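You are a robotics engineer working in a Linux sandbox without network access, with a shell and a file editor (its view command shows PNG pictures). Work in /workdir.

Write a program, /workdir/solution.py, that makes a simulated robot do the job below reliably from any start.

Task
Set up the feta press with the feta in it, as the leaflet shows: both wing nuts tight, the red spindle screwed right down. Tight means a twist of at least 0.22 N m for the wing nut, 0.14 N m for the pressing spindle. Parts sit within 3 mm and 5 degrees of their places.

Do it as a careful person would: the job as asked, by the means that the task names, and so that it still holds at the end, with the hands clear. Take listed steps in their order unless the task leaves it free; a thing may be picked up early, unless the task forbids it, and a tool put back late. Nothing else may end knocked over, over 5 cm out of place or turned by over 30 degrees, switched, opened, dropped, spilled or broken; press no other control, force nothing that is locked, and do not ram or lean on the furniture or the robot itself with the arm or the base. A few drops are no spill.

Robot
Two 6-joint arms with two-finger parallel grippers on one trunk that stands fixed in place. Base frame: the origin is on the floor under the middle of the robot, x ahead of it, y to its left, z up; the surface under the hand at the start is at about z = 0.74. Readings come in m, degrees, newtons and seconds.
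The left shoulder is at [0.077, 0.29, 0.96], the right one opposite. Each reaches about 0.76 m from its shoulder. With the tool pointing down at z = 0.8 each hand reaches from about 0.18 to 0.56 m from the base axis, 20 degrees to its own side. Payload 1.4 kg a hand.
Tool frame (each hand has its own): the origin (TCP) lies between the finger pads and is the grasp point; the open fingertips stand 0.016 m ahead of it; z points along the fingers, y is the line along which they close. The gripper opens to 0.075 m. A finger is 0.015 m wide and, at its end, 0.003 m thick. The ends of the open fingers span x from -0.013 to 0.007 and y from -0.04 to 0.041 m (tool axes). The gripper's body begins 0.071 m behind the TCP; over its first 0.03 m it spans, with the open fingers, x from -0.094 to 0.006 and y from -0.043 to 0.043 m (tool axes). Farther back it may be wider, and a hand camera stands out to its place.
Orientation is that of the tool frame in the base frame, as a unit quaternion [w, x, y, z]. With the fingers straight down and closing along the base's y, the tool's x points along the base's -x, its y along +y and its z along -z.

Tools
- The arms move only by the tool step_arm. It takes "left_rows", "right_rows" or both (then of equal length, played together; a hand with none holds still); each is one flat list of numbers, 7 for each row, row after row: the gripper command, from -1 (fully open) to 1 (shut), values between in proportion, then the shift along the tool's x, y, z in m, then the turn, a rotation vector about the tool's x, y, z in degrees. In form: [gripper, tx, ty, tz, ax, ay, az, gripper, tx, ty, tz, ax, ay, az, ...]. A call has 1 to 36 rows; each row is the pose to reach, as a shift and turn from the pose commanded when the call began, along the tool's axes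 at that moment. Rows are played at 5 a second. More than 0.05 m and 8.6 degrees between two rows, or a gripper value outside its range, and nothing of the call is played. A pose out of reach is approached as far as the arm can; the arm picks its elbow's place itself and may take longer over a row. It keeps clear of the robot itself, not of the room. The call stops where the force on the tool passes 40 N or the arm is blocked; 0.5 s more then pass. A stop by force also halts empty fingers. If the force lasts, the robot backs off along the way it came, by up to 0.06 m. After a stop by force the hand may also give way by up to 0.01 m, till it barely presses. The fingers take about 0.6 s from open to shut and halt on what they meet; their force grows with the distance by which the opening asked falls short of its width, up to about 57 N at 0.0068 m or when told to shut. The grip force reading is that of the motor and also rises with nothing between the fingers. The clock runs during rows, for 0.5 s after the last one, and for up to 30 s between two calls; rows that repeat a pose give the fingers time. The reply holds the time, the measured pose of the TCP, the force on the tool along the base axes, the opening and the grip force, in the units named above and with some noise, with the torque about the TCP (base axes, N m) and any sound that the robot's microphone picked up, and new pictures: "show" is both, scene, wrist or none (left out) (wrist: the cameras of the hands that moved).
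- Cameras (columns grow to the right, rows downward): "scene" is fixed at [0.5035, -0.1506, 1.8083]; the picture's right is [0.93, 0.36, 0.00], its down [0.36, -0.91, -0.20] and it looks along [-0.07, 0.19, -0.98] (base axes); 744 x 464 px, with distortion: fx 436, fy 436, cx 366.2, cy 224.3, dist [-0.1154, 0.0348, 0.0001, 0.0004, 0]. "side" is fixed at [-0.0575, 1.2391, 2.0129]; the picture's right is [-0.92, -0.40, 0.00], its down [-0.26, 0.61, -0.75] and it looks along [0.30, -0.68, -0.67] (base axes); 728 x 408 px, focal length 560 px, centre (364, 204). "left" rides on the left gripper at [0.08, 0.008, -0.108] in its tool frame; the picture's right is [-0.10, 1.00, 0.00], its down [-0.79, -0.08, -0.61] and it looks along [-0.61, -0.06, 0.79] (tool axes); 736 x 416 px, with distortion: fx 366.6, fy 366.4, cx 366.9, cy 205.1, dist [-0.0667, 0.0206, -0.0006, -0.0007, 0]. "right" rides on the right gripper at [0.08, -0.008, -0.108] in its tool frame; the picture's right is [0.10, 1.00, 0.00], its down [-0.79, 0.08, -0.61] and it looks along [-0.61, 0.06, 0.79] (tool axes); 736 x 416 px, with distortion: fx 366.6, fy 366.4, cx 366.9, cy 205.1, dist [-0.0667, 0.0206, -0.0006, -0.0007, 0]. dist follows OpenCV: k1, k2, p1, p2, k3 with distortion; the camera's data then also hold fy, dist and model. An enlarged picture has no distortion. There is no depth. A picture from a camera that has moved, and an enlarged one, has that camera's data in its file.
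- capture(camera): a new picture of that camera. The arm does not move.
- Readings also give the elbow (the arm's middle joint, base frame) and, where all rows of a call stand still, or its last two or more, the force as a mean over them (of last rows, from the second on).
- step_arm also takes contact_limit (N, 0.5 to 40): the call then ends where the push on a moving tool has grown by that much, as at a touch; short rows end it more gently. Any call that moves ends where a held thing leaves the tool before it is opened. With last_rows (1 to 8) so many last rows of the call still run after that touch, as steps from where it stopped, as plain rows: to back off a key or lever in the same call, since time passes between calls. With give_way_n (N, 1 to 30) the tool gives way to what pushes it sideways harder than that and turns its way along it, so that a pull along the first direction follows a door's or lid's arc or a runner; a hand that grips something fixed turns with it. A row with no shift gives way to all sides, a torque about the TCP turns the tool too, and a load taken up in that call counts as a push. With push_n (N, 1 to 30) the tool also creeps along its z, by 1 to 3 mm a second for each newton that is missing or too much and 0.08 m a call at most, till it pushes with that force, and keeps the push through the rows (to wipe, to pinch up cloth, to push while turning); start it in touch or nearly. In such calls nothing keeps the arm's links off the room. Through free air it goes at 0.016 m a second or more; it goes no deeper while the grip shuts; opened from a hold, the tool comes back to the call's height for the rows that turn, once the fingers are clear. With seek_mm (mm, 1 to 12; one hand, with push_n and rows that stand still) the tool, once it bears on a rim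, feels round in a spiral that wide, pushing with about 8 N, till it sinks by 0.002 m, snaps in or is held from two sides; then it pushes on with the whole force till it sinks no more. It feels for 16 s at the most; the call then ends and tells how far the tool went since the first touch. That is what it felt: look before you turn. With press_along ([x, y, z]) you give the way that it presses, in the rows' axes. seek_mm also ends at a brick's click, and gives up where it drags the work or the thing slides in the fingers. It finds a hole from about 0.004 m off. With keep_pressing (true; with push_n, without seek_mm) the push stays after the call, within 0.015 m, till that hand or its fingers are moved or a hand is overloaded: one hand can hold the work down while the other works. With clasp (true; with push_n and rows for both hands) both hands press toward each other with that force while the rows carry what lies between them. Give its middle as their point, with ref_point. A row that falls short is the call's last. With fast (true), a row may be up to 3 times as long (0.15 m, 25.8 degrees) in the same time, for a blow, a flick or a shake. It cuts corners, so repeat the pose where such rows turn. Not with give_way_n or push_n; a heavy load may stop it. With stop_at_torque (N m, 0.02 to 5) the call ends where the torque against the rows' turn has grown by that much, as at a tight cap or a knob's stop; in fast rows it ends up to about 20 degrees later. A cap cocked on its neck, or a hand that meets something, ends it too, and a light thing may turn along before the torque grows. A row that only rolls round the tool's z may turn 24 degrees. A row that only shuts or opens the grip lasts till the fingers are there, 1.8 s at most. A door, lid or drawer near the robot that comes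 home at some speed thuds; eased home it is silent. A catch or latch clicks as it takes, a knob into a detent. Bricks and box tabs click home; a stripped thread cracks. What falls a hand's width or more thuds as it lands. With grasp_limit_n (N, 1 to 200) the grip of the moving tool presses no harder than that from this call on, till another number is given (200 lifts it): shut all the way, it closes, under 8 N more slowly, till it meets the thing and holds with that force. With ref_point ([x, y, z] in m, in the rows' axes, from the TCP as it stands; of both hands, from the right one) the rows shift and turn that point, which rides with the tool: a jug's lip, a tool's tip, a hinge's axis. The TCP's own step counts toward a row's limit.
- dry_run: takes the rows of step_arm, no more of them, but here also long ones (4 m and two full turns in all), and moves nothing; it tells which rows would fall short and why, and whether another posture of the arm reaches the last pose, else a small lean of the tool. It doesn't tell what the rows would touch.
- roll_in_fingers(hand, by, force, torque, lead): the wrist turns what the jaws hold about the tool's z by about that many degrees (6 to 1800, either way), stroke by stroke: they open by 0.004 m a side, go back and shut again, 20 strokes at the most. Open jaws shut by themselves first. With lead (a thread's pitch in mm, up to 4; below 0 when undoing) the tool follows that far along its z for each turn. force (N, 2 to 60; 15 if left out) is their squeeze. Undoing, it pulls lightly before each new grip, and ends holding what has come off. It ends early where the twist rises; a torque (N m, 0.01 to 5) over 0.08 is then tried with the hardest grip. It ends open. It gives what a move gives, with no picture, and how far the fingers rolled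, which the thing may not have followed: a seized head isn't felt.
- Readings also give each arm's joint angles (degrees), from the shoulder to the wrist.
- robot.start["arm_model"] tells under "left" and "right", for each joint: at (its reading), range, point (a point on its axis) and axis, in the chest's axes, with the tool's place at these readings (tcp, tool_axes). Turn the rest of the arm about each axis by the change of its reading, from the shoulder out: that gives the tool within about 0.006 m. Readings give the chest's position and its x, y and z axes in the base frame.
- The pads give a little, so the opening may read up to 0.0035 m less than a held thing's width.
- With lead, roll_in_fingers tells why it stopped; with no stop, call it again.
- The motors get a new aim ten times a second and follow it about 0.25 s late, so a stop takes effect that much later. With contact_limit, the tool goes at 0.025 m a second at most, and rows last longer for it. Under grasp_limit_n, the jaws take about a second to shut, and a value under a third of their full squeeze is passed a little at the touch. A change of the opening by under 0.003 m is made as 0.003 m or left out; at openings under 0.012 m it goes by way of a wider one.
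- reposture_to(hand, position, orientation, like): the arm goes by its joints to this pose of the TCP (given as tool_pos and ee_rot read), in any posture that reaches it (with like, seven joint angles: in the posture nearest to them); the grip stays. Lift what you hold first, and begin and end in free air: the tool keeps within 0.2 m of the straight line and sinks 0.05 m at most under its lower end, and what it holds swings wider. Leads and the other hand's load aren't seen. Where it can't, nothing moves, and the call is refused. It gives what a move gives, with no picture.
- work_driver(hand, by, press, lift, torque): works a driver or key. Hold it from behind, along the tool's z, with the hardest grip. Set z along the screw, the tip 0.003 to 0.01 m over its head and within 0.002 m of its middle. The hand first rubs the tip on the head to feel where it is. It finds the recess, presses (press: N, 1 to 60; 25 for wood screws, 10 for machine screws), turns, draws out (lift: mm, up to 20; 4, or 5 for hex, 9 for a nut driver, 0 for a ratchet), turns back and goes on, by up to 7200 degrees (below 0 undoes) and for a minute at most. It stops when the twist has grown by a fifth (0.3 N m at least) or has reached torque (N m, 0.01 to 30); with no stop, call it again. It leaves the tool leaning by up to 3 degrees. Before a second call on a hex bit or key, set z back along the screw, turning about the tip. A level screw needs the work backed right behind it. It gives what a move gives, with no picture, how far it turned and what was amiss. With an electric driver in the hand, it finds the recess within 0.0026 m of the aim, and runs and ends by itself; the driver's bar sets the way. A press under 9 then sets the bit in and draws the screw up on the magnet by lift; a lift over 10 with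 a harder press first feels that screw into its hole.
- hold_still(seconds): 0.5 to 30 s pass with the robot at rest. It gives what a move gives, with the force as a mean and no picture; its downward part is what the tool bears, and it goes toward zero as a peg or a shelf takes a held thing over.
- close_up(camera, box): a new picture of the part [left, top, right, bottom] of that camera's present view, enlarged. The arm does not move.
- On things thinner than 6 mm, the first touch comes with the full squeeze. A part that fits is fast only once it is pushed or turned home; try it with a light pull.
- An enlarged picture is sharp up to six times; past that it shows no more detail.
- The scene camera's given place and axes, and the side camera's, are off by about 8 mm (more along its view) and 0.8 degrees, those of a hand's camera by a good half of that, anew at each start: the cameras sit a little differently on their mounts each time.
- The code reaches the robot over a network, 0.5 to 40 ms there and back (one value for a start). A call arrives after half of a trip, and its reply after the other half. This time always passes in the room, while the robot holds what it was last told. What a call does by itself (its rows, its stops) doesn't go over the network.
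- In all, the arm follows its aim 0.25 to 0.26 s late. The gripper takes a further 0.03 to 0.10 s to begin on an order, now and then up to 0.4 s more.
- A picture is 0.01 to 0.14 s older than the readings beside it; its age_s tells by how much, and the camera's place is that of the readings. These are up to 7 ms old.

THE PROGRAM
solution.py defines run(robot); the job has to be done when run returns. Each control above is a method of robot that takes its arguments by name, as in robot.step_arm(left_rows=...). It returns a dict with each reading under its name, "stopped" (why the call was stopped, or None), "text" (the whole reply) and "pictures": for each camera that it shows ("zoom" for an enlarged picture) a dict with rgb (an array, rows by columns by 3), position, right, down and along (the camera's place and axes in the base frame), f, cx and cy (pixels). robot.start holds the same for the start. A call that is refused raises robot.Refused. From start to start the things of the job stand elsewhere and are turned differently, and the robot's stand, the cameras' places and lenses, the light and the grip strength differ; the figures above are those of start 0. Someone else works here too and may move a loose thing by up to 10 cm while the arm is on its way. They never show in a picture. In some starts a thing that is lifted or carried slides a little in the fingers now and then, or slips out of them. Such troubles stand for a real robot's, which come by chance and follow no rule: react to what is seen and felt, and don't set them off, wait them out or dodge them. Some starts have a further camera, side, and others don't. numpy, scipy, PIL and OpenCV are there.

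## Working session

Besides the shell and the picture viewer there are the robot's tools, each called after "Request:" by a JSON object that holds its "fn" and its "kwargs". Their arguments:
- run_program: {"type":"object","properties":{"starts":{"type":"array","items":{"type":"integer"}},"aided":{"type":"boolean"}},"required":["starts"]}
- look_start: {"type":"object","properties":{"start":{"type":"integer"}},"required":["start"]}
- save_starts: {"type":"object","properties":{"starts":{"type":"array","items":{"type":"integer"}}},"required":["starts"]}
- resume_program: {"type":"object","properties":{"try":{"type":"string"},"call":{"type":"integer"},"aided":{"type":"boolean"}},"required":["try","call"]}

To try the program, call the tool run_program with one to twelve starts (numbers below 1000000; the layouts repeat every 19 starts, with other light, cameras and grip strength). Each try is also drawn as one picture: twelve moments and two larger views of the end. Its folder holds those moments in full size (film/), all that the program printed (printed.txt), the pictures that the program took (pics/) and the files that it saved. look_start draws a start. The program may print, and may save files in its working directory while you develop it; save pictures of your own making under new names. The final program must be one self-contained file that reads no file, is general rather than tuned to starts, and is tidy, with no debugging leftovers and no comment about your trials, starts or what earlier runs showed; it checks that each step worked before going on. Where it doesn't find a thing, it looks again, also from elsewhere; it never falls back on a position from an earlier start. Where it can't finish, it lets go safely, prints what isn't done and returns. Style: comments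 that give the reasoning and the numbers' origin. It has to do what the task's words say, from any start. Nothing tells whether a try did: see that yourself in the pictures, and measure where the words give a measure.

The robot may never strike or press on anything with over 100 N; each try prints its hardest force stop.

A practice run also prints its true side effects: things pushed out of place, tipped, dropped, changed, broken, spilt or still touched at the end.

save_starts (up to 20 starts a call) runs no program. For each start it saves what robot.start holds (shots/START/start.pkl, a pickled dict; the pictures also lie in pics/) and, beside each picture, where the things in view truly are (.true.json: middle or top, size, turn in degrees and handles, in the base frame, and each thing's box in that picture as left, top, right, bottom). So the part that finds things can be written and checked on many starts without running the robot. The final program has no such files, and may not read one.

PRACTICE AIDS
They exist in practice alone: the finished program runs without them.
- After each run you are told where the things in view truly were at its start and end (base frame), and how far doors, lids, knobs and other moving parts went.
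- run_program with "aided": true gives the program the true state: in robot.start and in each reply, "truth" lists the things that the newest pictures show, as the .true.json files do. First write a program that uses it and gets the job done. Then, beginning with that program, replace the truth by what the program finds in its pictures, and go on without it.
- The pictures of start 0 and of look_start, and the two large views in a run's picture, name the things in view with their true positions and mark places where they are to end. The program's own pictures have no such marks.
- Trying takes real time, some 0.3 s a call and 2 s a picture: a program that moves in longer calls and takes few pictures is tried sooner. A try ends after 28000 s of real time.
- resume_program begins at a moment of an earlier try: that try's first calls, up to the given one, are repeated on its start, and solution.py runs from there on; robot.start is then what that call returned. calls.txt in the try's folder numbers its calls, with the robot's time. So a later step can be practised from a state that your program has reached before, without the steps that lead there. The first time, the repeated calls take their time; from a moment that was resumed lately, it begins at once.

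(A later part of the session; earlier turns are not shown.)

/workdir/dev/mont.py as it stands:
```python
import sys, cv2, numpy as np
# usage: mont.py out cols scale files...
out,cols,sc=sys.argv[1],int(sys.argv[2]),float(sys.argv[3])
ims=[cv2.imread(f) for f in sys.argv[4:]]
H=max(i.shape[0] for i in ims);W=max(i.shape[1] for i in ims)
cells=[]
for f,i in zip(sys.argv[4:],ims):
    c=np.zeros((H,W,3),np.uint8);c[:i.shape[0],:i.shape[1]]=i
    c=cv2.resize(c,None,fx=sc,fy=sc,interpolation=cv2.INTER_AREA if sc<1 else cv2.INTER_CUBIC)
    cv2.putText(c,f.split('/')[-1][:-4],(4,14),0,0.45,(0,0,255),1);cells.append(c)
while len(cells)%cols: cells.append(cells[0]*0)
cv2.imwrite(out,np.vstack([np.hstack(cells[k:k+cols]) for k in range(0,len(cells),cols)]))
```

Request:
{"fn": "run_program", "kwargs": {"starts": [38,44,28,52,48,22], "aided": true}}

```text
start 38: the program ran to its end; ended at 1686 s after 1200 calls; force stops 0; side effects: none; picture: runs/032_start38/film.png
truly, at the start (base frame, m): press base middle [0.544, 0.073, 0.807], turned 174.0 degrees; drip tray middle [0.62, 0.324, 0.761], turned -80.0 degrees; drain plate middle [0.5, 0.304, 0.766], turned -80.0 degrees; cheese mould middle [0.36, 0.324, 0.779], turned 87.0 degrees; feta block middle [0.544, -0.147, 0.772], turned -89.0 degrees; pressing plate middle [0.381, -0.139, 0.767], turned 13.0 degrees; cross bar middle [0.63, -0.196, 0.769], turned -89.0 degrees; spacer tube middle [0.439, 0.425, 0.795], turned -80.0 degrees; spacer tube middle [0.538, 0.442, 0.795], turned -80.0 degrees; wing nut middle [0.472, -0.279, 0.76], turned 38.0 degrees; wing nut middle [0.408, -0.292, 0.76], turned 7.0 degrees; pressing spindle middle [0.571, -0.251, 0.783], turned -123.0 degrees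; white prep board middle [0.504, 0.34, 0.753], turned -80.0 degrees; green prep board middle [0.51, -0.197, 0.757], turned -89.0 degrees
truly, at the end (base frame, m): press base middle [0.392, 0.122, 0.807], turned -179.0 degrees; drip tray middle [0.391, 0.123, 0.773], turned 1.0 degrees; drain plate middle [0.39, 0.122, 0.782], turned 1.0 degrees; cheese mould middle [0.391, 0.121, 0.801], turned -179.0 degrees; feta block middle [0.39, 0.122, 0.794], turned 1.0 degrees; pressing plate middle [0.39, 0.121, 0.829], turned -179.0 degrees; cross bar middle [0.392, 0.122, 0.857], turned -179.0 degrees; spacer tube middle [0.479, 0.124, 0.807], turned -75.0 degrees; spacer tube middle [0.304, 0.12, 0.807], turned -134.0 degrees; wing nut middle [0.48, 0.123, 0.875], turned 111.0 degrees; wing nut middle [0.304, 0.12, 0.875], turned 63.0 degrees; pressing spindle middle [0.392, 0.122, 0.876], turned -72.0 degrees
DONE real 2921 cpu 266 ['97:drain has slipped', "232:feta isn't in fingers as it was", "245:feta isn't where it was", "274:feta isn't in fingers as it was", "299:feta isn't in fingers as it was", "325:feta isn't in fingers as it was", '480:bar has slipped', '557:fingers met something on their way to nut', '564:nut lies otherwise than planned', '577:nut has slipped', '610:nut has slipped', '772:nut lies otherwise than planned', '789:fingers missed nut', '832:nut has slipped', "1087:spindle doesn't find its thread"]

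start 44: the program ran to its end; ended at 929 s after 625 calls; force stops 0; side effects: none; picture: runs/032_start44/film.png
truly, at the start (base frame, m): press base middle [0.555, 0.138, 0.807], turned -179.0 degrees; drip tray middle [0.643, 0.363, 0.761], turned -90.0 degrees; drain plate middle [0.515, 0.304, 0.766], turned -96.0 degrees; cheese mould middle [0.378, 0.426, 0.779], turned 104.0 degrees; feta block middle [0.538, -0.104, 0.772], turned -89.0 degrees; pressing plate middle [0.399, -0.047, 0.767], turned -65.0 degrees; cross bar middle [0.624, -0.153, 0.769], turned -89.0 degrees; spacer tube middle [0.482, 0.493, 0.795], turned -90.0 degrees; spacer tube middle [0.582, 0.493, 0.795], turned -90.0 degrees; wing nut middle [0.452, -0.169, 0.76], turned 138.0 degrees; wing nut middle [0.435, -0.249, 0.76], turned -88.0 degrees; pressing spindle middle [0.545, -0.224, 0.783], turned -89.0 degrees; white prep board middle [0.531, 0.398, 0.753], turned -90.0 degrees; green prep board middle [0.504, -0.155, 0.757], turned -89.0 degrees
truly, at the end (base frame, m): press base middle [0.399, 0.161, 0.807], turned 178.0 degrees; drip tray middle [0.398, 0.16, 0.773], turned -2.0 degrees; drain plate middle [0.398, 0.161, 0.782], turned 178.0 degrees; cheese mould middle [0.397, 0.161, 0.801], turned -2.0 degrees; feta block middle [0.397, 0.161, 0.794], turned 178.0 degrees; pressing plate middle [0.396, 0.162, 0.829], turned 178.0 degrees; cross bar middle [0.398, 0.16, 0.857], turned -2.0 degrees; spacer tube middle [0.487, 0.158, 0.807], turned 1.0 degrees; spacer tube middle [0.311, 0.163, 0.807], turned -59.0 degrees; wing nut middle [0.454, -0.17, 0.76], turned 138.0 degrees; wing nut middle [0.487, 0.158, 0.876], turned -111.0 degrees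; pressing spindle middle [0.545, -0.224, 0.783], turned -90.0 degrees
GAVE UP ('nut', 1) the nut isn't on its thread
real 1480 cpu 162 ['67:tray lies otherwise than planned', '379:nut lies otherwise than planned', '393:fingers missed nut', "396:nut isn't where it was", '407:nut lies otherwise than planned', '453:nut has slipped', '470:nut lies otherwise than planned', "598:nut isn't on its thread"]

start 28: the program ran to its end; ended at 1228 s after 814 calls; force stops 0; side effects: none; picture: runs/032_start28/film.png
truly, at the start (base frame, m): press base middle [0.536, 0.152, 0.807], turned 9.0 degrees; drip tray middle [0.657, 0.479, 0.761], turned 125.0 degrees; drain plate middle [0.494, 0.395, 0.766], turned -90.0 degrees; cheese mould middle [0.372, 0.355, 0.779], turned -22.0 degrees; feta block middle [0.459, -0.05, 0.772], turned -134.0 degrees; pressing plate middle [0.374, -0.216, 0.767], turned 79.0 degrees; cross bar middle [0.619, -0.104, 0.769], turned -90.0 degrees; spacer tube middle [0.454, 0.525, 0.795], turned -90.0 degrees; spacer tube middle [0.554, 0.524, 0.795], turned -90.0 degrees; wing nut middle [0.459, -0.173, 0.763], turned -90.0 degrees; wing nut middle [0.36, -0.108, 0.76], turned 148.0 degrees; pressing spindle middle [0.533, -0.207, 0.773], turned -113.0 degrees; white prep board middle [0.504, 0.43, 0.753], turned -90.0 degrees; red lead middle [0.656, -0.36, 0.743]; blue lead middle [0.656, -0.51, 0.743]; green prep board middle [0.499, -0.103, 0.757], turned -90.0 degrees
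truly, at the end (base frame, m): press base middle [0.392, 0.181, 0.807], turned -6.0 degrees; drip tray middle [0.391, 0.182, 0.773], turned 175.0 degrees; drain plate middle [0.39, 0.181, 0.782], turned 175.0 degrees; cheese mould middle [0.39, 0.18, 0.801], turned -5.0 degrees; feta block middle [0.39, 0.18, 0.794], turned 174.0 degrees; pressing plate middle [0.391, 0.18, 0.829], turned 175.0 degrees; cross bar middle [0.391, 0.181, 0.857], turned -5.0 degrees; spacer tube middle [0.304, 0.19, 0.807], turned -153.0 degrees; spacer tube middle [0.479, 0.172, 0.807], turned 85.0 degrees; wing nut middle [0.304, 0.189, 0.875], turned -17.0 degrees; wing nut middle [0.479, 0.173, 0.875], turned 59.0 degrees; pressing spindle middle [0.533, -0.207, 0.773], turned -113.0 degrees
GAVE UP ('spindle', 0) the fingers met something on their way to the spindle
real 2041 cpu 184 ["291:tube isn't where it was", '345:bar lies otherwise than planned', '409:nut lies otherwise than planned', '730:fingers met something on their way to spin', '743:fingers met something on their way to spin', '756:fingers met something on their way to spin', '766:fingers met something on their way to spin', '777:fingers met something on their way to spin', '788:fingers met something on their way to spin', '800:fingers met something on their way to spin']

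start 52: the program ran to its end; ended at 688 s after 521 calls; force stops 0; side effects: none; picture: runs/032_start52/film.png
truly, at the start (base frame, m): press base middle [0.507, 0.08, 0.807], turned -24.0 degrees; drip tray middle [0.614, 0.296, 0.761], turned -102.0 degrees; drain plate middle [0.495, 0.321, 0.766], turned -102.0 degrees; cheese mould middle [0.369, 0.335, 0.779], turned 105.0 degrees; feta block middle [0.304, -0.283, 0.76], turned -76.0 degrees; pressing plate middle [0.329, -0.127, 0.767], turned 57.0 degrees; cross bar middle [0.615, -0.199, 0.769], turned -82.0 degrees; spacer tube middle [0.482, 0.456, 0.795], turned -102.0 degrees; spacer tube middle [0.58, 0.436, 0.795], turned -102.0 degrees; wing nut middle [0.506, -0.196, 0.76], turned 83.0 degrees; wing nut middle [0.399, -0.255, 0.76], turned 169.0 degrees; pressing spindle middle [0.562, -0.304, 0.773], turned 108.0 degrees; green prep board middle [0.496, -0.215, 0.757], turned -82.0 degrees; white prep board middle [0.511, 0.353, 0.753], turned -102.0 degrees
truly, at the end (base frame, m): press base middle [0.388, 0.154, 0.807], turned -1.0 degrees; drip tray middle [0.388, 0.153, 0.773], turned 179.0 degrees; drain plate middle [0.388, 0.154, 0.782], turned 179.0 degrees; cheese mould middle [0.388, 0.154, 0.801], turned 179.0 degrees; feta block middle [0.387, 0.155, 0.794], turned -1.0 degrees; pressing plate middle [0.389, 0.154, 0.829], turned -1.0 degrees; cross bar middle [0.389, 0.155, 0.857], turned -1.0 degrees; spacer tube middle [0.476, 0.152, 0.807], turned -102.0 degrees; spacer tube middle [0.301, 0.156, 0.807], turned 82.0 degrees; wing nut middle [0.507, -0.196, 0.76], turned 83.0 degrees; wing nut middle [0.374, 0.031, 0.748], turned -167.0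 degrees; pressing spindle middle [0.563, -0.304, 0.773], turned 108.0 degrees
GAVE UP ('nut', 1) the nut isn't where it was
real 1063 cpu 111 ['369:fingers missed nut', "372:nut isn't where it was", "475:nut doesn't find its thread", "484:nut isn't where it was", "493:nut isn't where it was", "502:nut isn't where it was", "511:nut isn't where it was"]

start 48: the program ran to its end; ended at 1303 s after 845 calls; force stops 0; side effects: none; picture: runs/032_start48/film.png
truly, at the start (base frame, m): press base middle [0.499, 0.029, 0.807], turned -7.0 degrees; drip tray middle [0.566, 0.244, 0.761], turned -100.0 degrees; drain plate middle [0.445, 0.265, 0.766], turned -100.0 degrees; cheese mould middle [0.319, 0.203, 0.779], turned -84.0 degrees; feta block middle [0.495, -0.195, 0.772], turned -81.0 degrees; pressing plate middle [0.37, -0.187, 0.767], turned -50.0 degrees; cross bar middle [0.587, -0.231, 0.769], turned -81.0 degrees; spacer tube middle [0.428, 0.399, 0.795], turned -100.0 degrees; spacer tube middle [0.526, 0.383, 0.795], turned -100.0 degrees; wing nut middle [0.422, -0.353, 0.76], turned 121.0 degrees; wing nut middle [0.397, -0.305, 0.76], turned 14.0 degrees; pressing spindle middle [0.49, -0.314, 0.773], turned 7.0 degrees; white prep board middle [0.461, 0.298, 0.753], turned -100.0 degrees; green prep board middle [0.468, -0.25, 0.757], turned -81.0 degrees
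truly, at the end (base frame, m): press base middle [0.345, 0.073, 0.807], turned 5.0 degrees; drip tray middle [0.345, 0.073, 0.773], turned 5.0 degrees; drain plate middle [0.344, 0.072, 0.782], turned 5.0 degrees; cheese mould middle [0.345, 0.072, 0.801], turned 6.0 degrees; feta block middle [0.343, 0.071, 0.794], turned 5.0 degrees; pressing plate middle [0.345, 0.072, 0.829], turned 5.0 degrees; cross bar middle [0.344, 0.073, 0.857], turned 6.0 degrees; spacer tube middle [0.432, 0.082, 0.807], turned 28.0 degrees; spacer tube middle [0.258, 0.065, 0.807], turned 29.0 degrees; wing nut middle [0.432, 0.082, 0.875], turned -141.0 degrees; wing nut middle [0.257, 0.065, 0.875], turned -155.0 degrees; pressing spindle middle [0.344, 0.073, 0.876], turned -158.0 degrees
DONE real 2227 cpu 168 ["266:tube isn't where it was", '350:nut lies otherwise than planned', '513:nut lies otherwise than planned']

start 22: the program ran to its end; ended at 531 s after 352 calls; force stops 0; side effects: none; picture: runs/032_start22/film.png
truly, at the start (base frame, m): press base middle [0.449, 0.161, 0.807], turned 47.0 degrees; drip tray middle [0.581, 0.439, 0.761], turned -87.0 degrees; drain plate middle [0.459, 0.434, 0.766], turned -87.0 degrees; cheese mould middle [0.338, 0.4, 0.779], turned 49.0 degrees; feta block middle [0.45, -0.046, 0.772], turned -165.0 degrees; pressing plate middle [0.298, -0.089, 0.767], turned -105.0 degrees; cross bar middle [0.565, -0.126, 0.769], turned -84.0 degrees; spacer tube middle [0.413, 0.562, 0.795], turned -87.0 degrees; spacer tube middle [0.513, 0.566, 0.795], turned -87.0 degrees; wing nut middle [0.42, -0.195, 0.76], turned -154.0 degrees; wing nut middle [0.328, -0.179, 0.76], turned 18.0 degrees; pressing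 spindle middle [0.492, -0.204, 0.783], turned -84.0 degrees; green prep board middle [0.445, -0.139, 0.757], turned -84.0 degrees; white prep board middle [0.467, 0.469, 0.753], turned -87.0 degrees; feta press leaflet middle [0.752, 0.103, 0.873], turned -88.0 degrees
truly, at the end (base frame, m): press base middle [0.42, 0.149, 0.807], turned 59.0 degrees; drip tray middle [0.42, 0.148, 0.773], turned -121.0 degrees; drain plate middle [0.42, 0.15, 0.782], turned 59.0 degrees; cheese mould middle [0.433, 0.427, 0.779], turned -169.0 degrees; feta block middle [0.45, -0.046, 0.772], turned -165.0 degrees; pressing plate middle [0.298, -0.089, 0.767], turned -105.0 degrees; cross bar middle [0.565, -0.126, 0.769], turned -84.0 degrees; spacer tube middle [0.413, 0.562, 0.795], turned -87.0 degrees; spacer tube middle [0.513, 0.566, 0.795], turned -87.0 degrees; wing nut middle [0.42, -0.195, 0.76], turned -154.0 degrees; wing nut middle [0.328, -0.179, 0.76], turned 18.0 degrees; pressing spindle middle [0.492, -0.204, 0.783], turned -84.0 degrees; white prep board middle [0.467, 0.469, 0.753], turned -87.0 degrees
GAVE UP ('mould', 0) the base isn't where it was
real 870 cpu 109 ["128:base isn't where it was", "153:base isn't where it was", "179:base isn't where it was", "245:base isn't where it was", "264:base isn't where it was", "284:base isn't where it was", "320:base isn't where it was"]
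```

```bash
cd /workdir; for r in runs/032*; do stat -c '%w %y %n' $r/log.txt | cut -c12-19,47-55,72-; done; grep -h "EST\|TRU" runs/032_start38/log.txt | cut -c1-260 | head -10; dev/lg 032_start22 100 156 200 | grep -v "route rows\|steer miss"
```

```text
05:47:00 06:01:30 runs/032_start22/log.txt
05:46:29 06:20:30 runs/032_start28/log.txt
05:46:29 06:35:10 runs/032_start38/log.txt
05:46:29 06:11:09 runs/032_start44/log.txt
05:46:27 06:23:34 runs/032_start48/log.txt
05:46:54 06:04:38 runs/032_start52/log.txt
  85  139.0  EST tra[1.2, -0.7, 24.8, -0.2]
  85  139.0  TRU tra[-0.1, -1.0, 33.0]+0
 172  230.5  EST tra[1.4, -1.1, 23.9, 0.5] dra[0.3, -0.3, 27.6, -0.1]
 172  230.5  TRU tra[-0.1, -1.0, 33.0]+0 dra[1.0, -0.1, 42.0]+0
 195  259.4  EST mou[0.3, -0.1, 34.3, 0.1] tra[1.2, -1.1, 24.0, 0.2] dra[0.4, -0.7, 27.5, -0.2]
 195  259.4  TRU tra[-0.1, -1.0, 33.0]+0 dra[1.0, -0.1, 42.0]+0 mou[0.0, 0.0, 61.0]+0
 356  492.9  EST mou[0.2, -0.1, 34.1, 0.0] tra[0.5, -0.8, 24.5, -0.0] dra[0.4, -0.3, 27.7, -0.6] fet[0.7, -2.0, 33.9, 0.0]
 356  492.9  TRU tra[-0.1, -1.0, 33.0]+0 dra[1.0, -0.1, 42.0]+0 mou[0.0, 0.0, 61.0]+0 fet[1.0, -0.1, 54.0]+0
 378  522.7  EST mou[0.2, -0.1, 34.2, 0.0] pla[0.2, -0.7, 73.2, -0.3] tra[0.5, -0.9, 24.4, -0.0] dra[0.5, -0.1, 27.8, -0.4] fet[0.7, -2.0, 33.9, 0.1]
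 378  522.7  TRU tra[-0.1, -1.0, 33.0]+0 dra[1.0, -0.1, 42.0]+0 mou[0.0, 0.0, 61.0]+0 fet[1.0, -0.1, 54.0]+0 pla[0.0, 0.0, 89.0]+0
 100 170.8 see base left f366 True [0.77 0.81 n305] [0.77 0.81 n305] d [0.1 -0.2 0.6 -0.1 -0.1 -0.1]
 100 170.8 see tray left f366 True [0.63 0.24 n179] d [-0.7 -1. -0. -0.3 0.3 -0.]
 100 170.8 see drain left f366 True [0.82 0.99 n215] [0.82 0.99 n215] d [-0. 0. -0. -0. 0.1 -0.]
 100 170.8 aim [0.2 0. 20.4 -0.1 0.2 -0.2] stray 0.5 infingers [-1.1 0. -0.5 0. -0.3 -0.]
 101 173.0 step l 2 {'contact_limit': 4} p [462.3 208.7 801.4] q [-20 34 102 40 -3 100] w27.0 g55 F [0.0, 0.0, 0.6] M [0.03, -0.02, 0.01] 
 102 173.0 see base left f366 True [0.75 0.93 n304] [0.75 0.93 n305] d [-0.1 -0.1 -0. -0. 0. -0.1]
 102 173.0 see tray left f366 True [0.68 0.26 n206] d [-0.4 -0.4 0. -0.2 0.1 0.1]
 102 173.0 see drain left f366 True [0.85 1.00 n123] [0.66 1.00 n149] d [-0.1 -0.2 -0.2 -0.1 0. -0.]
 102 173.0 aim [0.1 -0.6 3.6 -0.1 0.2 -0.1] stray 0.8 infingers [-1.3 0. -0.3 -0. -0.3 -0.]
 102 173.0 >> release left 
 103 174.5 step l 1 p [462.1 208.8 801.4] q [-20 34 102 40 -3 100] w34.0 g0 F [0.24, 0.09, 0.26] M [-0.03, 0.01, 0.01] 
 104 175.4 step l 2 p [461.7 208.5 839.1] q [-20 30 99 48 -3 100] w34.0 g0 F [1.0, 0.4, -1.3] M [0.02, -0.03, 0.04] 
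 105 175.4 see base left f366 True [0.76 0.85 n305] [0.76 0.85 n305] d [0.5 0.6 0.4 0.1 0. 0.1]
 105 175.4 see tray left f366 True [0.63 0.36 n262] d [0.2 0.2 -0.5 0.2 -0.2 0.]
 105 175.4 see drain left f366 True [0.81 1.00 n352] [0.67 1.00 n384] d [0.2 -0.2 -0.2 0. -0. 0.1]
 105 175.4 EST dra[-0.1, -0.3, 27.8, 0.1] tra[-1.8, 0.0, 24.0, -0.2]
 105 175.4 TRU tra[-0.9, -0.5, 33.0]+0 dra[0.9, 0.5, 42.0]+0
 105 175.4 CHECKPOINT mould after call 105
 105 175.4 >> stack mould 
 105 175.4 leg mould left grasp [0. 0. 52.] z [0.0, 0.0, -1.0] y [0.0, 1.0, 0.0] direct cpu 0.8
 105 175.4 >> take left mould 
 106 183.7 step l 31 p [348.9 410.5 879.] q [26 15 111 50 -3 -24] w34.0 g0 F [0.0, 1.2, 0.3] M [0.0, -0.01, 0.01] 
 107 183.7 see mould left f366 True [0.86 0.99 n213] [0.86 0.99 n213] d [-1.3 1. -0. 0.2 0.3 -0.2]
 108 184.9 step l 1 {'grasp_limit_n': 200} p [349.3 410.1 878.8] q [26 15 111 50 -3 -24] w75.1 g0 F [-0.58, -0.14, 0.36] M [-0.01, -0.04, 0.0] 
 109 186.1 step l 3 p [350.1 409.5 829.1] q [25 20 116 40 -3 -25] w75.1 g0 F [0.0, 1.2, -0.2] M [-0.03, -0.02, -0.01] 
 110 186.1 see mould left f366 True [0.85 0.98 n290] [0.85 0.98 n290] d [-0.6 1.2 -0. 0.1 0.1 0.]
 111 187.3 step l 2 p [348.3 410.6 824.2] q [26 21 116 39 -2 -24] w75.1 g0 F [-0.7, -0.6, -0.1] M [0.02, -0.01, -0.01] 
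 112 188.8 step l 2 {'contact_limit': 5} p [348.7 410.9 804.2] q [26 24 118 35 -2 -24] w75.1 g0 F [-0.5, -0.8, -0.5] M [0.03, -0.03, -0.03] 
 113 189.7 step l 2 p [348.6 410.8 804.2] q [26 24 118 35 -2 -24] w75.1 g0 F [-0.4, 0.0, -0.2] M [-0.02, 0.02, 0.0] 
 114 190.8 step l 1 {'grasp_limit_n': 30} p [349.2 411.5 802.8] q [26 24 118 35 -2 -25] w65.5 g26 F [0.2, 0.09, -0.01] M [0.01, 0.01, 0.01] 
 115 191.8 step l 2 p [348.4 411.2 827.4] q [26 21 116 40 -2 -25] w65.5 g26 F [-0.2, -0.5, -0.6] M [-0.04, -0.02, 0.02] 
 116 191.8 see mould left f366 True [0.86 0.99 n313] [0.86 0.99 n313] d [1.2 1.6 0.5 0.2 0. 0.]
 116 191.8 taken [-1. 0.1 -1.7 -0.2 -0.2 -0.]
 116 191.8 leg mould left grasp [-0.8 0. 50.3] z [-0.0, -0.0, -1.0] y [0.0, 1.0, -0.0] direct cpu 0.1
 116 191.8 >> hover left 
 117 198.4 step l 27 p [430.2 156.5 936.8] q [-30 23 86 68 -2 90] w65.5 g26 F [-1.1, 0.69, -0.94] M [-0.01, 0.0, 0.02] 
 118 198.4 see drain left f366 True [0.84 1.00 n374] [0.84 1.00 n371] d [0.9 1.1 0.1 0.1 -0.2 -0.1]
 118 198.4 see base left f366 True [0.81 0.93 n112] d [-0.3 -0.2 0.2 -0.1 0.1 0.1]
 118 198.4 see tray left f366 True [0.70 0.53 n111] d [0.3 0.2 -0.5 0.1 -0.1 0.2]
 118 198.4 see bar left f366 True [0.73 0.80 n497] d [0.6 -0. -0.1 0.1 -0. 0.]
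 118 198.4 see mould left f366 True [0.84 0.98 n313] [0.84 0.98 n313] d [0. -0. 0. -0. -0.1 0.]
 118 198.4 aim [-1.8 -2.4 112.3 0.2 0. 0.1] stray 3.2 infingers [-1. 0.1 -1.7 -0.2 -0.2 -0.]
 118 198.4 >> insert left 
 118 198.4 >> line_up left 
 119 200.3 step l 4 p [432. 160.9 854.2] q [-28 27 99 50 -2 91] w65.5 g26 F [-0.4, 0.0, 0.0] M [0.0, -0.02, 0.01] 
 120 201.2 step l 2 p [431.4 159.1 852.7] q [-29 28 99 50 -2 91] w65.5 g26 F [0.6, 0.7, -0.5] M [0.01, 0.01, -0.02] 
 121 201.2 see drain left f366 True [0.84 0.94 n316] [0.80 0.90 n330] d [-0.8 -1.5 0.2 -0.1 -0. -0.2]
 121 201.2 see bar left f366 True [0.72 0.85 n307] d [-0.6 -0.6 0.6 -0.2 0. -0.1]
 121 201.2 see mould left f366 True [0.83 0.94 n311] [0.83 0.94 n311] d [0. 0. 0. 0. -0. -0.]
 121 201.2 aim [0.5 1.8 28.1 0.4 0.2 0.] stray 1.9 infingers [-1. 0.1 -1.7 -0.2 -0.1 -0.]
 122 202.6 step l 2 p [430.2 158.7 851.] q [-29 27 100 49 -3 91] w65.5 g27 F [1.4, 0.0, -0.6] M [0.02, 0.03, 0.03] 
 123 203.5 step l 2 p [432.3 157.4 852.8] q [-29 28 99 50 -3 91] w65.5 g26 F [-0.7, -0.5, -1.1] M [-0.02, -0.02, -0.01] 
 124 204.4 step l 2 p [432. 158.2 853.3] q [-29 27 99 50 -3 91] w65.5 g26 F [1.6, -1.0, -1.0] M [0.01, -0.03, 0.0] 
 125 205.4 step l 2 p [430.6 159. 853.] q [-29 27 100 50 -3 91] w65.5 g26 F [-1.3, 0.4, -0.9] M [0.03, 0.03, -0.01] 
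 126 205.4 see drain left f366 True [0.85 0.98 n314] [0.81 0.94 n329] d [0.1 0.3 0.1 0. -0. 0.]
 126 205.4 see mould left f366 True [0.84 0.98 n313] [0.84 0.97 n313] d [-0. -0. -0. -0. 0. -0.]
 126 205.4 aim [-0.6 0.3 28.5 -0. -0.1 0.1] stray 0.9 infingers [-1. 0.1 -1.7 -0.2 -0.1 -0.]
 127 207.6 step l 2 {'contact_limit': 4} p [429.9 159.2 828.9] q [-29 29 103 45 -3 91] w65.5 g26 F [0.0, -0.2, 0.0] M [-0.01, -0.02, -0.02] 
 128 207.6 see drain left f366 False [0.82 0.19 n306] [0.82 0.19 n306] d [-0. -0. -0. -0. -0. -0.]
 128 207.6 !! insert the base isn't where it was
 128 207.6 !! stack the base isn't where it was
 128 207.6 TROUBLE the base isn't where it was
 128 207.6 >> recover 
 128 207.6 >> find_again base
 128 207.6 >> take_stock base
 129 214.4 step l 29 p [412. 423.5 950.8] q [20 30 73 77 0 -9] w65.5 g26 F [-1.37, -0.75, -1.16] M [0.01, 0.01, 0.0] 
 139 214.4 see green board scene f1607 True [0.83 0.96 n240] [0.83 0.96 n240] d [0. 0.1 0.2 -0. -0. 0.]
 139 214.4 see bar scene f1607 True [0.74 0.85 n497] [0.81 0.85 n385] d [-0.9 -0.4 -0.3 -0.4 1.5 0.1]
 139 214.4 see plate scene f1607 True [0.71 0.92 n340] [0.76 0.93 n340] d [-0. -0. -0.2 0. -0. 0.]
 139 214.4 see tube scene f1607 True [0.86 1.00 n152] [0.86 1.00 n151] d [0.1 -0. 0.1 0. -0.1 0.9]
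 139 214.4 see tube out of sight
 139 214.4 see spindle scene f1607 True [0.81 1.00 n186] [0.81 1.00 n186] d [-0. 0. -0. 0. -0. 0.]
 139 214.4 see feta scene f1607 True [0.84 0.98 n127] [0.84 0.98 n127] d [0. 0.1 0. -0. -0. -0.]
 139 214.4 see nut scene f1607 True [0.76 1.00 n187] [0.77 1.00 n187] d [-0. -0. -0. -0. -0. 0.]
 139 214.4 see nut scene f1607 True [0.73 1.00 n222] [0.73 1.00 n222] d [-0. -0.1 -0. 0. -0. -0.1]
 139 214.4 see base scene f1607 True [0.77 0.89 n707] [0.77 0.90 n707] d [-0.3 -0.2 0.1 -0. -0. 0.]
 139 214.4 >> stack mould 
 139 214.4 leg mould left grasp [-0.9 0. 50.3] z [-0.0, -0.0, -1.0] y [0.0, 1.0, -0.0] direct cpu 0.0
 139 214.4 >> hover left 
 140 225.2 step l 24 p [430.5 160. 937.1] q [-29 23 86 68 -3 90] w65.5 g26 F [-1.12, 0.53, -0.73] M [0.01, 0.01, -0.02] 
 141 225.2 see drain left f366 True [0.84 1.00 n369] [0.84 1.00 n371] d [1.1 -0.2 0.1 -0.1 -0.2 0.1]
 141 225.2 see base left f366 True [0.80 0.97 n114] d [0.1 -0.6 -0. -0.1 -0. 0.]
 141 225.2 see tray left f366 True [0.70 0.43 n106] d [0.5 0.9 -0.1 0. 0. 0.]
 141 225.2 see bar left f366 True [0.74 0.82 n497] d [1.6 1.2 -0.5 0.4 -0. 0.1]
 141 225.2 see mould left f366 True [0.82 0.99 n313] [0.82 0.99 n313] d [-0.1 0. -0. 0. 0.1 0.]
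 141 225.2 aim [-1.7 1. 112.6 0. 0.6 0.5] stray 2.4 infingers [-1.1 0. -1.6 -0.1 -0.2 -0.]
 141 225.2 >> insert left 
 141 225.2 >> line_up left 
 142 227.2 step l 4 p [432.3 156.8 853.5] q [-29 28 99 50 -3 90] w65.5 g26 F [-0.8, 0.5, 0.7] M [0.0, 0.03, 0.02] 
 143 228.1 step l 2 p [429.7 159.4 849.9] q [-29 28 100 49 -3 91] w65.5 g26 F [1.3, -1.2, -0.3] M [0.03, -0.01, 0.0] 
 144 229.0 step l 2 p [432.3 158.6 853.] q [-29 28 99 50 -2 91] w65.5 g26 F [0.7, -1.1, -1.2] M [0.0, 0.03, 0.03] 
 145 229.9 step l 2 p [431.2 159. 853.1] q [-29 27 100 49 -2 91] w65.5 g27 F [0.4, -0.1, -0.2] M [-0.01, 0.0, -0.02] 
 146 229.9 see drain left f366 True [0.85 0.95 n316] [0.82 0.93 n330] d [-0.5 -1.6 0.6 -0.1 0. -0.]
 146 229.9 see bar left f366 True [0.71 0.82 n325] d [0.4 -0.1 1. -0.2 -0.3 -0.]
 146 229.9 see mould left f366 True [0.84 0.95 n311] [0.84 0.95 n311] d [0.1 -0. 0. -0. -0.1 -0.]
 146 229.9 aim [0.8 1.2 28.2 0. -0.1 -0.2] stray 1.6 infingers [-1. 0.1 -1.7 -0.1 -0.2 -0.]
 147 231.3 step l 2 p [429.8 159.3 851.9] q [-29 27 100 49 -3 91] w65.5 g27 F [1.1, 0.0, -0.7] M [-0.01, 0.02, 0.0] 
 148 232.3 step l 2 p [430.9 157.6 853.4] q [-29 27 100 49 -3 91] w65.5 g26 F [-0.1, -0.2, -1.5] M [0.0, 0.01, -0.01] 
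 149 233.2 step l 2 p [430.8 158.8 853.4] q [-29 27 100 49 -3 90] w65.5 g26 F [-0.3, -0.7, -0.8] M [0.01, 0.02, -0.01] 
 150 234.1 step l 2 p [430.8 157.6 854.] q [-29 27 99 50 -3 90] w65.5 g26 F [-1.4, 1.7, -1.3] M [0.01, 0.0, -0.04] 
 151 234.1 see drain left f366 True [0.84 0.96 n300] [0.81 0.96 n314] d [-0.4 0. -0.1 0. -0. -0.]
 151 234.1 see mould left f366 True [0.84 0.94 n313] [0.84 0.94 n313] d [-0. -0. 0. -0. -0. -0.]
 151 234.1 aim [0.7 -0.7 29.7 0. 0. 0.2] stray 1.2 infingers [-1.1 0.1 -1.7 -0.1 -0.2 -0.]
 152 236.3 step l 2 {'contact_limit': 4} p [430.7 157.8 827.4] q [-29 30 102 45 -2 90] w65.5 g26 F [-0.2, -0.6, 0.5] M [0.0, 0.02, 0.02] 
 153 236.3 see drain left f366 False [0.83 0.15 n306] [0.83 0.15 n306] d [-0. -0. -0. 0. -0. 0.]
 153 236.3 !! insert the base isn't where it was
 153 236.3 !! stack the base isn't where it was
 153 236.3 TROUBLE the base isn't where it was
 153 236.3 >> recover 
 153 236.3 >> find_again base
 153 236.3 >> take_stock base
 154 242.9 step l 28 p [410.6 424.9 950.5] q [21 29 74 76 0 -9] w65.5 g27 F [-1.8, -0.46, -1.34] M [-0.02, -0.01, 0.02] 
```

```bash
cd /workdir; ls runs/032_start22/ov | sed -n 1,200p | tr '\n' ' ' | cut -c1-900; python3 dev/mont.py /tmp/m.jpg 2 1 runs/032_start22/ov/0126_drain.jpg runs/032_start22/ov/0128_drain.jpg; cat dev/src/p30*.py
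```

```text
0025_base.jpg 0028_base.jpg 0050_base.jpg 0052_tray.jpg 0056_tray.jpg 0063_tray.jpg 0065_base.jpg 0065_tray.jpg 0067_base.jpg 0067_tray.jpg 0072_base.jpg 0072_tray.jpg 0076_base.jpg 0076_tray.jpg 0078_base.jpg 0078_tray.jpg 0081_base.jpg 0081_tray.jpg 0083_drain.jpg 0086_drain.jpg 0092_drain.jpg 0095_base.jpg 0095_drain.jpg 0095_tray.jpg 0100_base.jpg 0100_drain.jpg 0102_base.jpg 0102_drain.jpg 0105_base.jpg 0105_drain.jpg 0107_mould.jpg 0110_mould.jpg 0116_mould.jpg 0118_drain.jpg 0118_mould.jpg 0121_drain.jpg 0121_mould.jpg 0126_drain.jpg 0126_mould.jpg 0128_drain.jpg 0141_drain.jpg 0141_mould.jpg 0146_drain.jpg 0146_mould.jpg 0151_drain.jpg 0151_mould.jpg 0153_drain.jpg 0167_drain.jpg 0167_mould.jpg 0172_drain.jpg 0172_mould.jpg 0177_drain.jpg 0177_mould.jpg 0179_drain.jpg 0199_mould.jpg 0205_mould.jpg 0212_mould.jpg 0215_mould.jpg 0220_mould.jpg 0222_mould.jpg 0226_mould.jpg 0233_mou


# --------------------------------------------------------------------------------------
# Pictures, and fitting a shape's pose to the edges and colours in one
# --------------------------------------------------------------------------------------
# Ranges of hue (degrees), saturation and brightness, wide enough for any of the cameras' casts.
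COLOURS = {
    "blue": (198, 230, 0.25, 1, 0.1, 1), "red": (-12, 19, 0.38, 1, 0.1, 1), "brown": (8, 28, 0.2, 0.68, 0.1, 0.75),
    "wood": (26, 39, 0.24, 0.6, 0.3, 1), "yellow": (37, 56, 0.35, 1, 0.2, 1), "brass": (35, 75, 0.36, 1, 0.1, 1),
    "green": (90, 170, 0.14, 1, 0.2, 1), "black": (-60, 300, 0, 0.35, 0, 0.33), "cream": (28, 110, 0, 0.3, 0.4, 1),
    "white": (-60, 300, 0, 0.17, 0.45, 1), "steel": (-60, 300, 0, 0.22, 0.25, 1),
}
PALE = ("cream", "white", "steel")  # the table has these colours too, so they don't mark an outline
BINS = 8  # directions of edges


class Picture:
    def __init__(self, shot):
        self.rgb = shot["rgb"]
        self.told = pose(shot["position"], Rotation.from_matrix(np.c_[shot["right"], shot["down"], shot["along"]]).as_matrix())
        self.f = np.array([shot["f"], shot.get("fy", shot["f"])])
        self.centre = np.array([shot["cx"], shot["cy"]]) - 0.5  # counted from the first pixel's middle
        self.dist = shot.get("dist")
        self.size = np.array(self.rgb.shape[1::-1])
        self.fine = cv2.GaussianBlur(self.rgb.astype("f4"), (0, 0), 0.8)
        self._maps = {}

    def project(self, points):
        """Pixels of points given in the camera's axes."""
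        x = points[..., :2] / np.maximum(points[..., 2:], 1e-3)
        if self.dist is not None:
            r2 = np.minimum(x[..., :1] ** 2 + x[..., 1:] ** 2, 2.5)
            x = x * (1 + r2 * (self.dist[0] + r2 * self.dist[1])).astype(x.dtype)
        return x * self.f.astype(x.dtype) + self.centre.astype(x.dtype)

    def shows(self, points, border=4):
        u = self.project(points)
        return (points[..., 2] > 0.03) & (u > border).all(-1) & (u < self.size - 1 - border).all(-1)

    def tint(self, colour, stride=1):
        """How well each pixel fits the colour, 0 to 1, in a map with every stride-th pixel."""
        if (colour, stride) not in self._maps:
            if stride > 1:
                fit = cv2.GaussianBlur(self.tint(colour), (0, 0), stride / 1.5)[::stride, ::stride]
            else:
                if "hsv" not in self._maps:
                    hue, sat, val = cv2.split(cv2.cvtColor(self.fine / 255, cv2.COLOR_RGB2HSV))
                    self._maps["hsv"] = np.where(hue > 300, hue - 360, hue), sat, val
                limits = np.reshape(COLOURS[colour], (3, 2)).tolist()
                beyond = [np.maximum(low - v, v - high) / soft for v, (low, high), soft in zip(self._maps["hsv"], limits, (4, 0.08, 0.08))]
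                fit = np.clip(1 - np.maximum.reduce(beyond), 0, 1)
            self._maps[colour, stride] = np.ascontiguousarray(fit)
        return self._maps[colour, stride]

    def edges(self, stride):
        """For each direction, how clear an edge lies within about a stride of each stride-th pixel."""
        if stride not in self._maps:
            if 0 not in self._maps:
                gx, gy = cv2.Sobel(self.fine, -1, 1, 0, scale=1 / 8), cv2.Sobel(self.fine, -1, 0, 1, scale=1 / 8)
                xx, yy, xy = (cv2.blur(cv2.transform(a * b, np.ones((1, 3))), (3, 3)) for a, b in [(gx, gx), (gy, gy), (gx, gy)])
                power = np.hypot(xx - yy, 2 * xy) + 1e-6
                clear, cos, sin = power / (power + 12), (xx - yy) / power, 2 * xy / power
                self._maps[0] = [clear * np.clip((cos * float(np.cos(a)) + sin * float(np.sin(a)) - 0.55) / 0.35, 0, 1)
                                 for a in np.arange(BINS) * 2 * np.pi / BINS]
            reach = np.ones((stride // 2 * 2 + 1,) * 2, "u1")
            self._maps[stride] = np.array([cv2.GaussianBlur(cv2.dilate(m, reach)[::stride, ::stride], (0, 0), 0.8) for m in self._maps[0]])
        return self._maps[stride]


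class Sight:
    """What a camera at C would see of a shape at T. blockers: (shape, pose, margin) of what may hide it."""

    def __init__(self, picture, C, shape, T, blockers=()):
        self.picture, self.C, self.shape = picture, C, shape
        eye = apply(inv(T), C[:3, 3])
        towards = unit(eye - shape.at)
        facing1, facing2 = np.sum(towards * shape.n1, 1), np.sum(towards * shape.n2, 1)
        outline = (facing1 > 0) != (facing2 > 0)
        edge = np.flatnonzero(outline | shape.sharp & (facing1 > 0.05) & (facing2 > 0.05))
        skin = np.flatnonzero((np.sum(unit(eye - shape.skin) * shape.skin_normal, 1) > 0.3) & shape.skin_tinted)
        skin = skin[::len(skin) // 150 + 1]
        points = np.vstack([shape.at[edge], shape.skin[skin]])
        seen = ~shape.hides(eye, points, -0.15 * MM)
        whole = seen[:len(edge)].sum()
        seen &= picture.shows(apply(inv(C) @ T, points))
        # What a thing rests on must not hide its foot, so the rays end a little short.
        short = apply(T, points + 4 * MM * unit(eye - points))
        for other, at, margin in blockers:
            back = inv(at)
            seen[seen] = ~other.hides(apply(back, C[:3, 3]), apply(back, short[seen]), margin)
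        self.edge, self.skin = edge[seen[:len(edge)]], skin[seen[len(edge):]]
        self.outline = outline[self.edge] & (np.array(shape.colours, object)[shape.piece[self.edge]] == shape.colour)
        self.share = len(self.edge) / max(whole, 1)
        if len(self.edge):
            self.place(T)

    def place(self, T):
        """Pixels and outward normals of the edge samples, and how a nudge of T moves them."""
        self.T, shape, C, i = T, self.shape, self.C, self.edge
        points = apply(inv(C) @ T, shape.at[i])
        self.pixels = self.picture.project(points)
        slide = (self.picture.project(points[:, None] + 1e-5 * C[:3, :3]) - self.pixels[:, None]) / 1e-5
        arms = shape.at[i] @ T[:3, :3].T
        self.moves = np.concatenate([slide, np.cross(arms[:, :, None], slide, axis=1)], 1)
        along = unit(np.einsum("nk,nkj->nj", shape.along[i] @ T[:3, :3].T, slide))
        normals = np.c_[-along[:, 1], along[:, 0]]
        out = np.einsum("nk,nkj,nj->n", (shape.n1[i] + shape.n2[i]) @ T[:3, :3].T, slide, normals)
        self.normals = normals * np.where(out < 0, -1, 1)[:, None]

    def rate(self, nudges, stride, most=120):
        """A quick score, about 0 to 1, for each of many nudges of the pose."""
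        picture, shape, T = self.picture, self.shape, self.T
        k = np.arange(0, len(self.edge), len(self.edge) // most + 1)
        skin = self.skin[::len(self.skin) // (most // 3) + 1]
        local = np.vstack([shape.at[self.edge[k]], shape.skin[skin]]).astype("f4")
        turns = self.C[:3, :3].T @ Rotation.from_rotvec(nudges[:, 3:]).as_matrix() @ T[:3, :3]
        shifts = (T[:3, 3] + nudges[:, :3] - self.C[:3, 3]) @ self.C[:3, :3]
        u = picture.project(local @ turns.transpose(0, 2, 1).astype("f4") + shifts[:, None].astype("f4")) / stride
        edges = picture.edges(stride)
        height, width = edges.shape[1:]

        def index(v):
            v = (v + 0.5).astype("i4")
            return np.clip(v[..., 1], 0, height - 1) * width + np.clip(v[..., 0], 0, width - 1)

        normals = self.normals[k]
        bins = np.round(np.arctan2(normals[:, 1], normals[:, 0]) / np.pi * BINS).astype("i4") % BINS
        score = edges.take(index(u[:, :len(k)]) + bins * (height * width)).mean(1)
        tint = picture.tint(shape.colour, stride)
        if len(skin):
            score += 0.5 * tint.take(index(u[:, len(k):])).mean(1)
        rim = np.flatnonzero(self.outline[k])
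        if len(rim) and shape.colour not in PALE:
            score -= 0.3 * tint.take(index(u[:, rim] + (1 + 2 / stride) * normals[rim].astype("f4"))).mean(1)
        return score / 1.5

    def peaks(self, reach):
        """The clearest edges within reach pixels across each sample: their offsets and their weights."""
        steps = np.arange(-reach - 2, reach + 3)
        along = self.normals[:, ::-1] * [1, -1]

        def read(image, offsets, aside=0.0):
            where = (self.pixels + aside * along)[:, None] + offsets[..., None] * self.normals[:, None]
            return cv2.remap(image, where.astype("f4"), None, cv2.INTER_LINEAR, borderMode=cv2.BORDER_REPLICATE)

        profile = sum(read(self.picture.fine, steps, aside) for aside in (-1.5, 0, 1.5)) / 3
        slope = np.linalg.norm(profile[:, 2:] - profile[:, :-2], axis=2) / 2
        before, at, after = slope[:, :-2], slope[:, 1:-1], slope[:, 2:]
        offsets = steps[2:-2] + np.clip(0.5 * (before - after) / np.minimum(before - 2 * at + after, -1e-6), -1, 1)
        weights = np.where((at > before) & (at >= after), at ** 2 / (at ** 2 + 12), 0)
        if self.shape.colour not in PALE:  # an outline has the thing's colour on its inner side
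            inside = read(self.picture.tint(self.shape.colour), offsets - 2)
            weights = weights * np.where(self.outline[:, None], 0.35 + 0.65 * inside, 1)
        return offsets, weights

    def tinted(self):
        """The share of the visible surface that has the thing's colour."""
        if not len(self.skin):
            return 1.0
        u = self.picture.project(apply(inv(self.C) @ self.T, self.shape.skin[self.skin]))
        u = np.clip(np.round(u).astype(int), 0, self.picture.size - 1)
        return float(self.picture.tint(self.shape.colour)[u[:, 1], u[:, 0]].mean())


def match(offsets, weights, spread):
    """For each sample, the offset of the edge that probably is its own, and how probably it has one."""
    w = weights * np.exp(-0.5 * np.minimum((offsets / spread) ** 2, 50))
    w = w / (w.sum(1, keepdims=True) + 0.15)
    sure = w.sum(1)
    return (w * offsets).sum(1) / (sure + 1e-9), sure


def search(sight, cov, keep=3):
    """The few best-scoring nudges within the covariance: random trials that close in on their best."""
    rng = np.random.default_rng(0)
    root = np.linalg.cholesky(cov)
    moves = np.einsum("nkj,kl->njl", sight.moves, root).reshape(-1, 6)
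    power, axes = np.linalg.eigh(moves.T @ moves / len(sight.edge))
    pixels, root = np.sqrt(np.maximum(power, 1e-6)), root @ axes  # pixels per sigma along each axis
    if pixels.max() < 1.5:
        return np.zeros((1, 6))
    stride = 2 ** int(np.clip(np.round(np.log2(pixels.max() / 4)), 1, 4))
    trials = rng.normal(size=(2500, 6)) * 1.4 * np.minimum(pixels / stride, 1)
    while True:
        score = sight.rate(trials @ root.T, stride) - 0.004 * np.sum(trials ** 2, 1)
        best = []
        for _ in range(keep if stride <= 2 else 8):
            best.append(trials[score.argmax()])
            score[np.linalg.norm((trials - best[-1]) * pixels, axis=1) < 2 * stride] = -9
        best = np.array(best)
        if stride <= 2:
            break
        trials = np.repeat(best, 200, 0) + rng.normal(size=(1600, 6)) * np.minimum(0.5 * stride / pixels, 0.7)
        stride //= 2
    for spread in (1.5, 0.8):
        trials = best[:, None] + rng.normal(size=(keep, 200, 6)) * np.minimum(spread / pixels, 0.6)
        score = sight.rate(trials.reshape(-1, 6) @ root.T, 2).reshape(keep, -1) - 0.004 * np.sum(trials ** 2, 2)
        best = trials[np.arange(keep), score.argmax(1)]
    return best[score.max(1) > score.max() - 0.08] @ root.T


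class Fit:
    """The pose near T, within the covariance of nudges, at which a shape best fits a picture."""

    def __init__(self, picture, C, shape, T, cov, blockers=()):
        self.T, self.score, self.support, self.tint, self.sight = T, -9.0, 0.0, 0.0, Sight(picture, C, shape, T, blockers)
        self.in_view = len(self.sight.edge) >= 20 and self.sight.share > 0.1
        if not self.in_view:
            return
        prior = np.linalg.inv(cov)
        for d in search(self.sight, cov):
            for spreads in [(3, 2), (1.5, 1), (1, 0.8)]:
                sight = Sight(picture, C, shape, nudge(T, d), blockers)
                if len(sight.edge) < 15:
                    break
                offsets, weights = sight.peaks(int(2 * spreads[0]) + 1)
                J, step = np.einsum("nkj,nj->nk", sight.moves, sight.normals), np.zeros(6)
                # Samples less than 8 pixels apart share their errors.
                scale = np.median(np.linalg.norm(sight.moves[:, :3], axis=(1, 2))) / np.sqrt(2)  # pixels per metre
                worth = min(1.0, scale * shape.step / 8)
                for spread in np.repeat(spreads, 3):
                    miss, sure = match(offsets - (J @ step)[:, None], weights, spread)
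                    w = sure * worth / spread ** 2
                    info = J.T @ (J * w[:, None])
                    step = step + np.linalg.solve(info + prior, J.T @ (w * miss) - prior @ (d + step))
                d = gap(T, nudge(sight.T, step))
            else:
                sight.place(nudge(T, d))
                support, tint, surprise = float(sure.mean()), sight.tinted(), float(d @ prior @ d)
                score = support + 0.4 * tint - 0.003 * surprise
                if score > self.score:
                    self.T, self.sight, self.score, self.support, self.tint = sight.T, sight, score, support, tint
                    # Shading and the shape's own errors don't average out: a fit is worth about 14
                    # independent samples, each good to 0.4 pixels and 0.25 mm.
                    trust = min(1.0, 14 / (worth * sure.sum() + 1e-9)) * spread ** 2 / (0.4 ** 2 + (0.25 * MM * scale) ** 2)
                    self.info, self.pull = trust * info, trust * (info + prior) @ d
```

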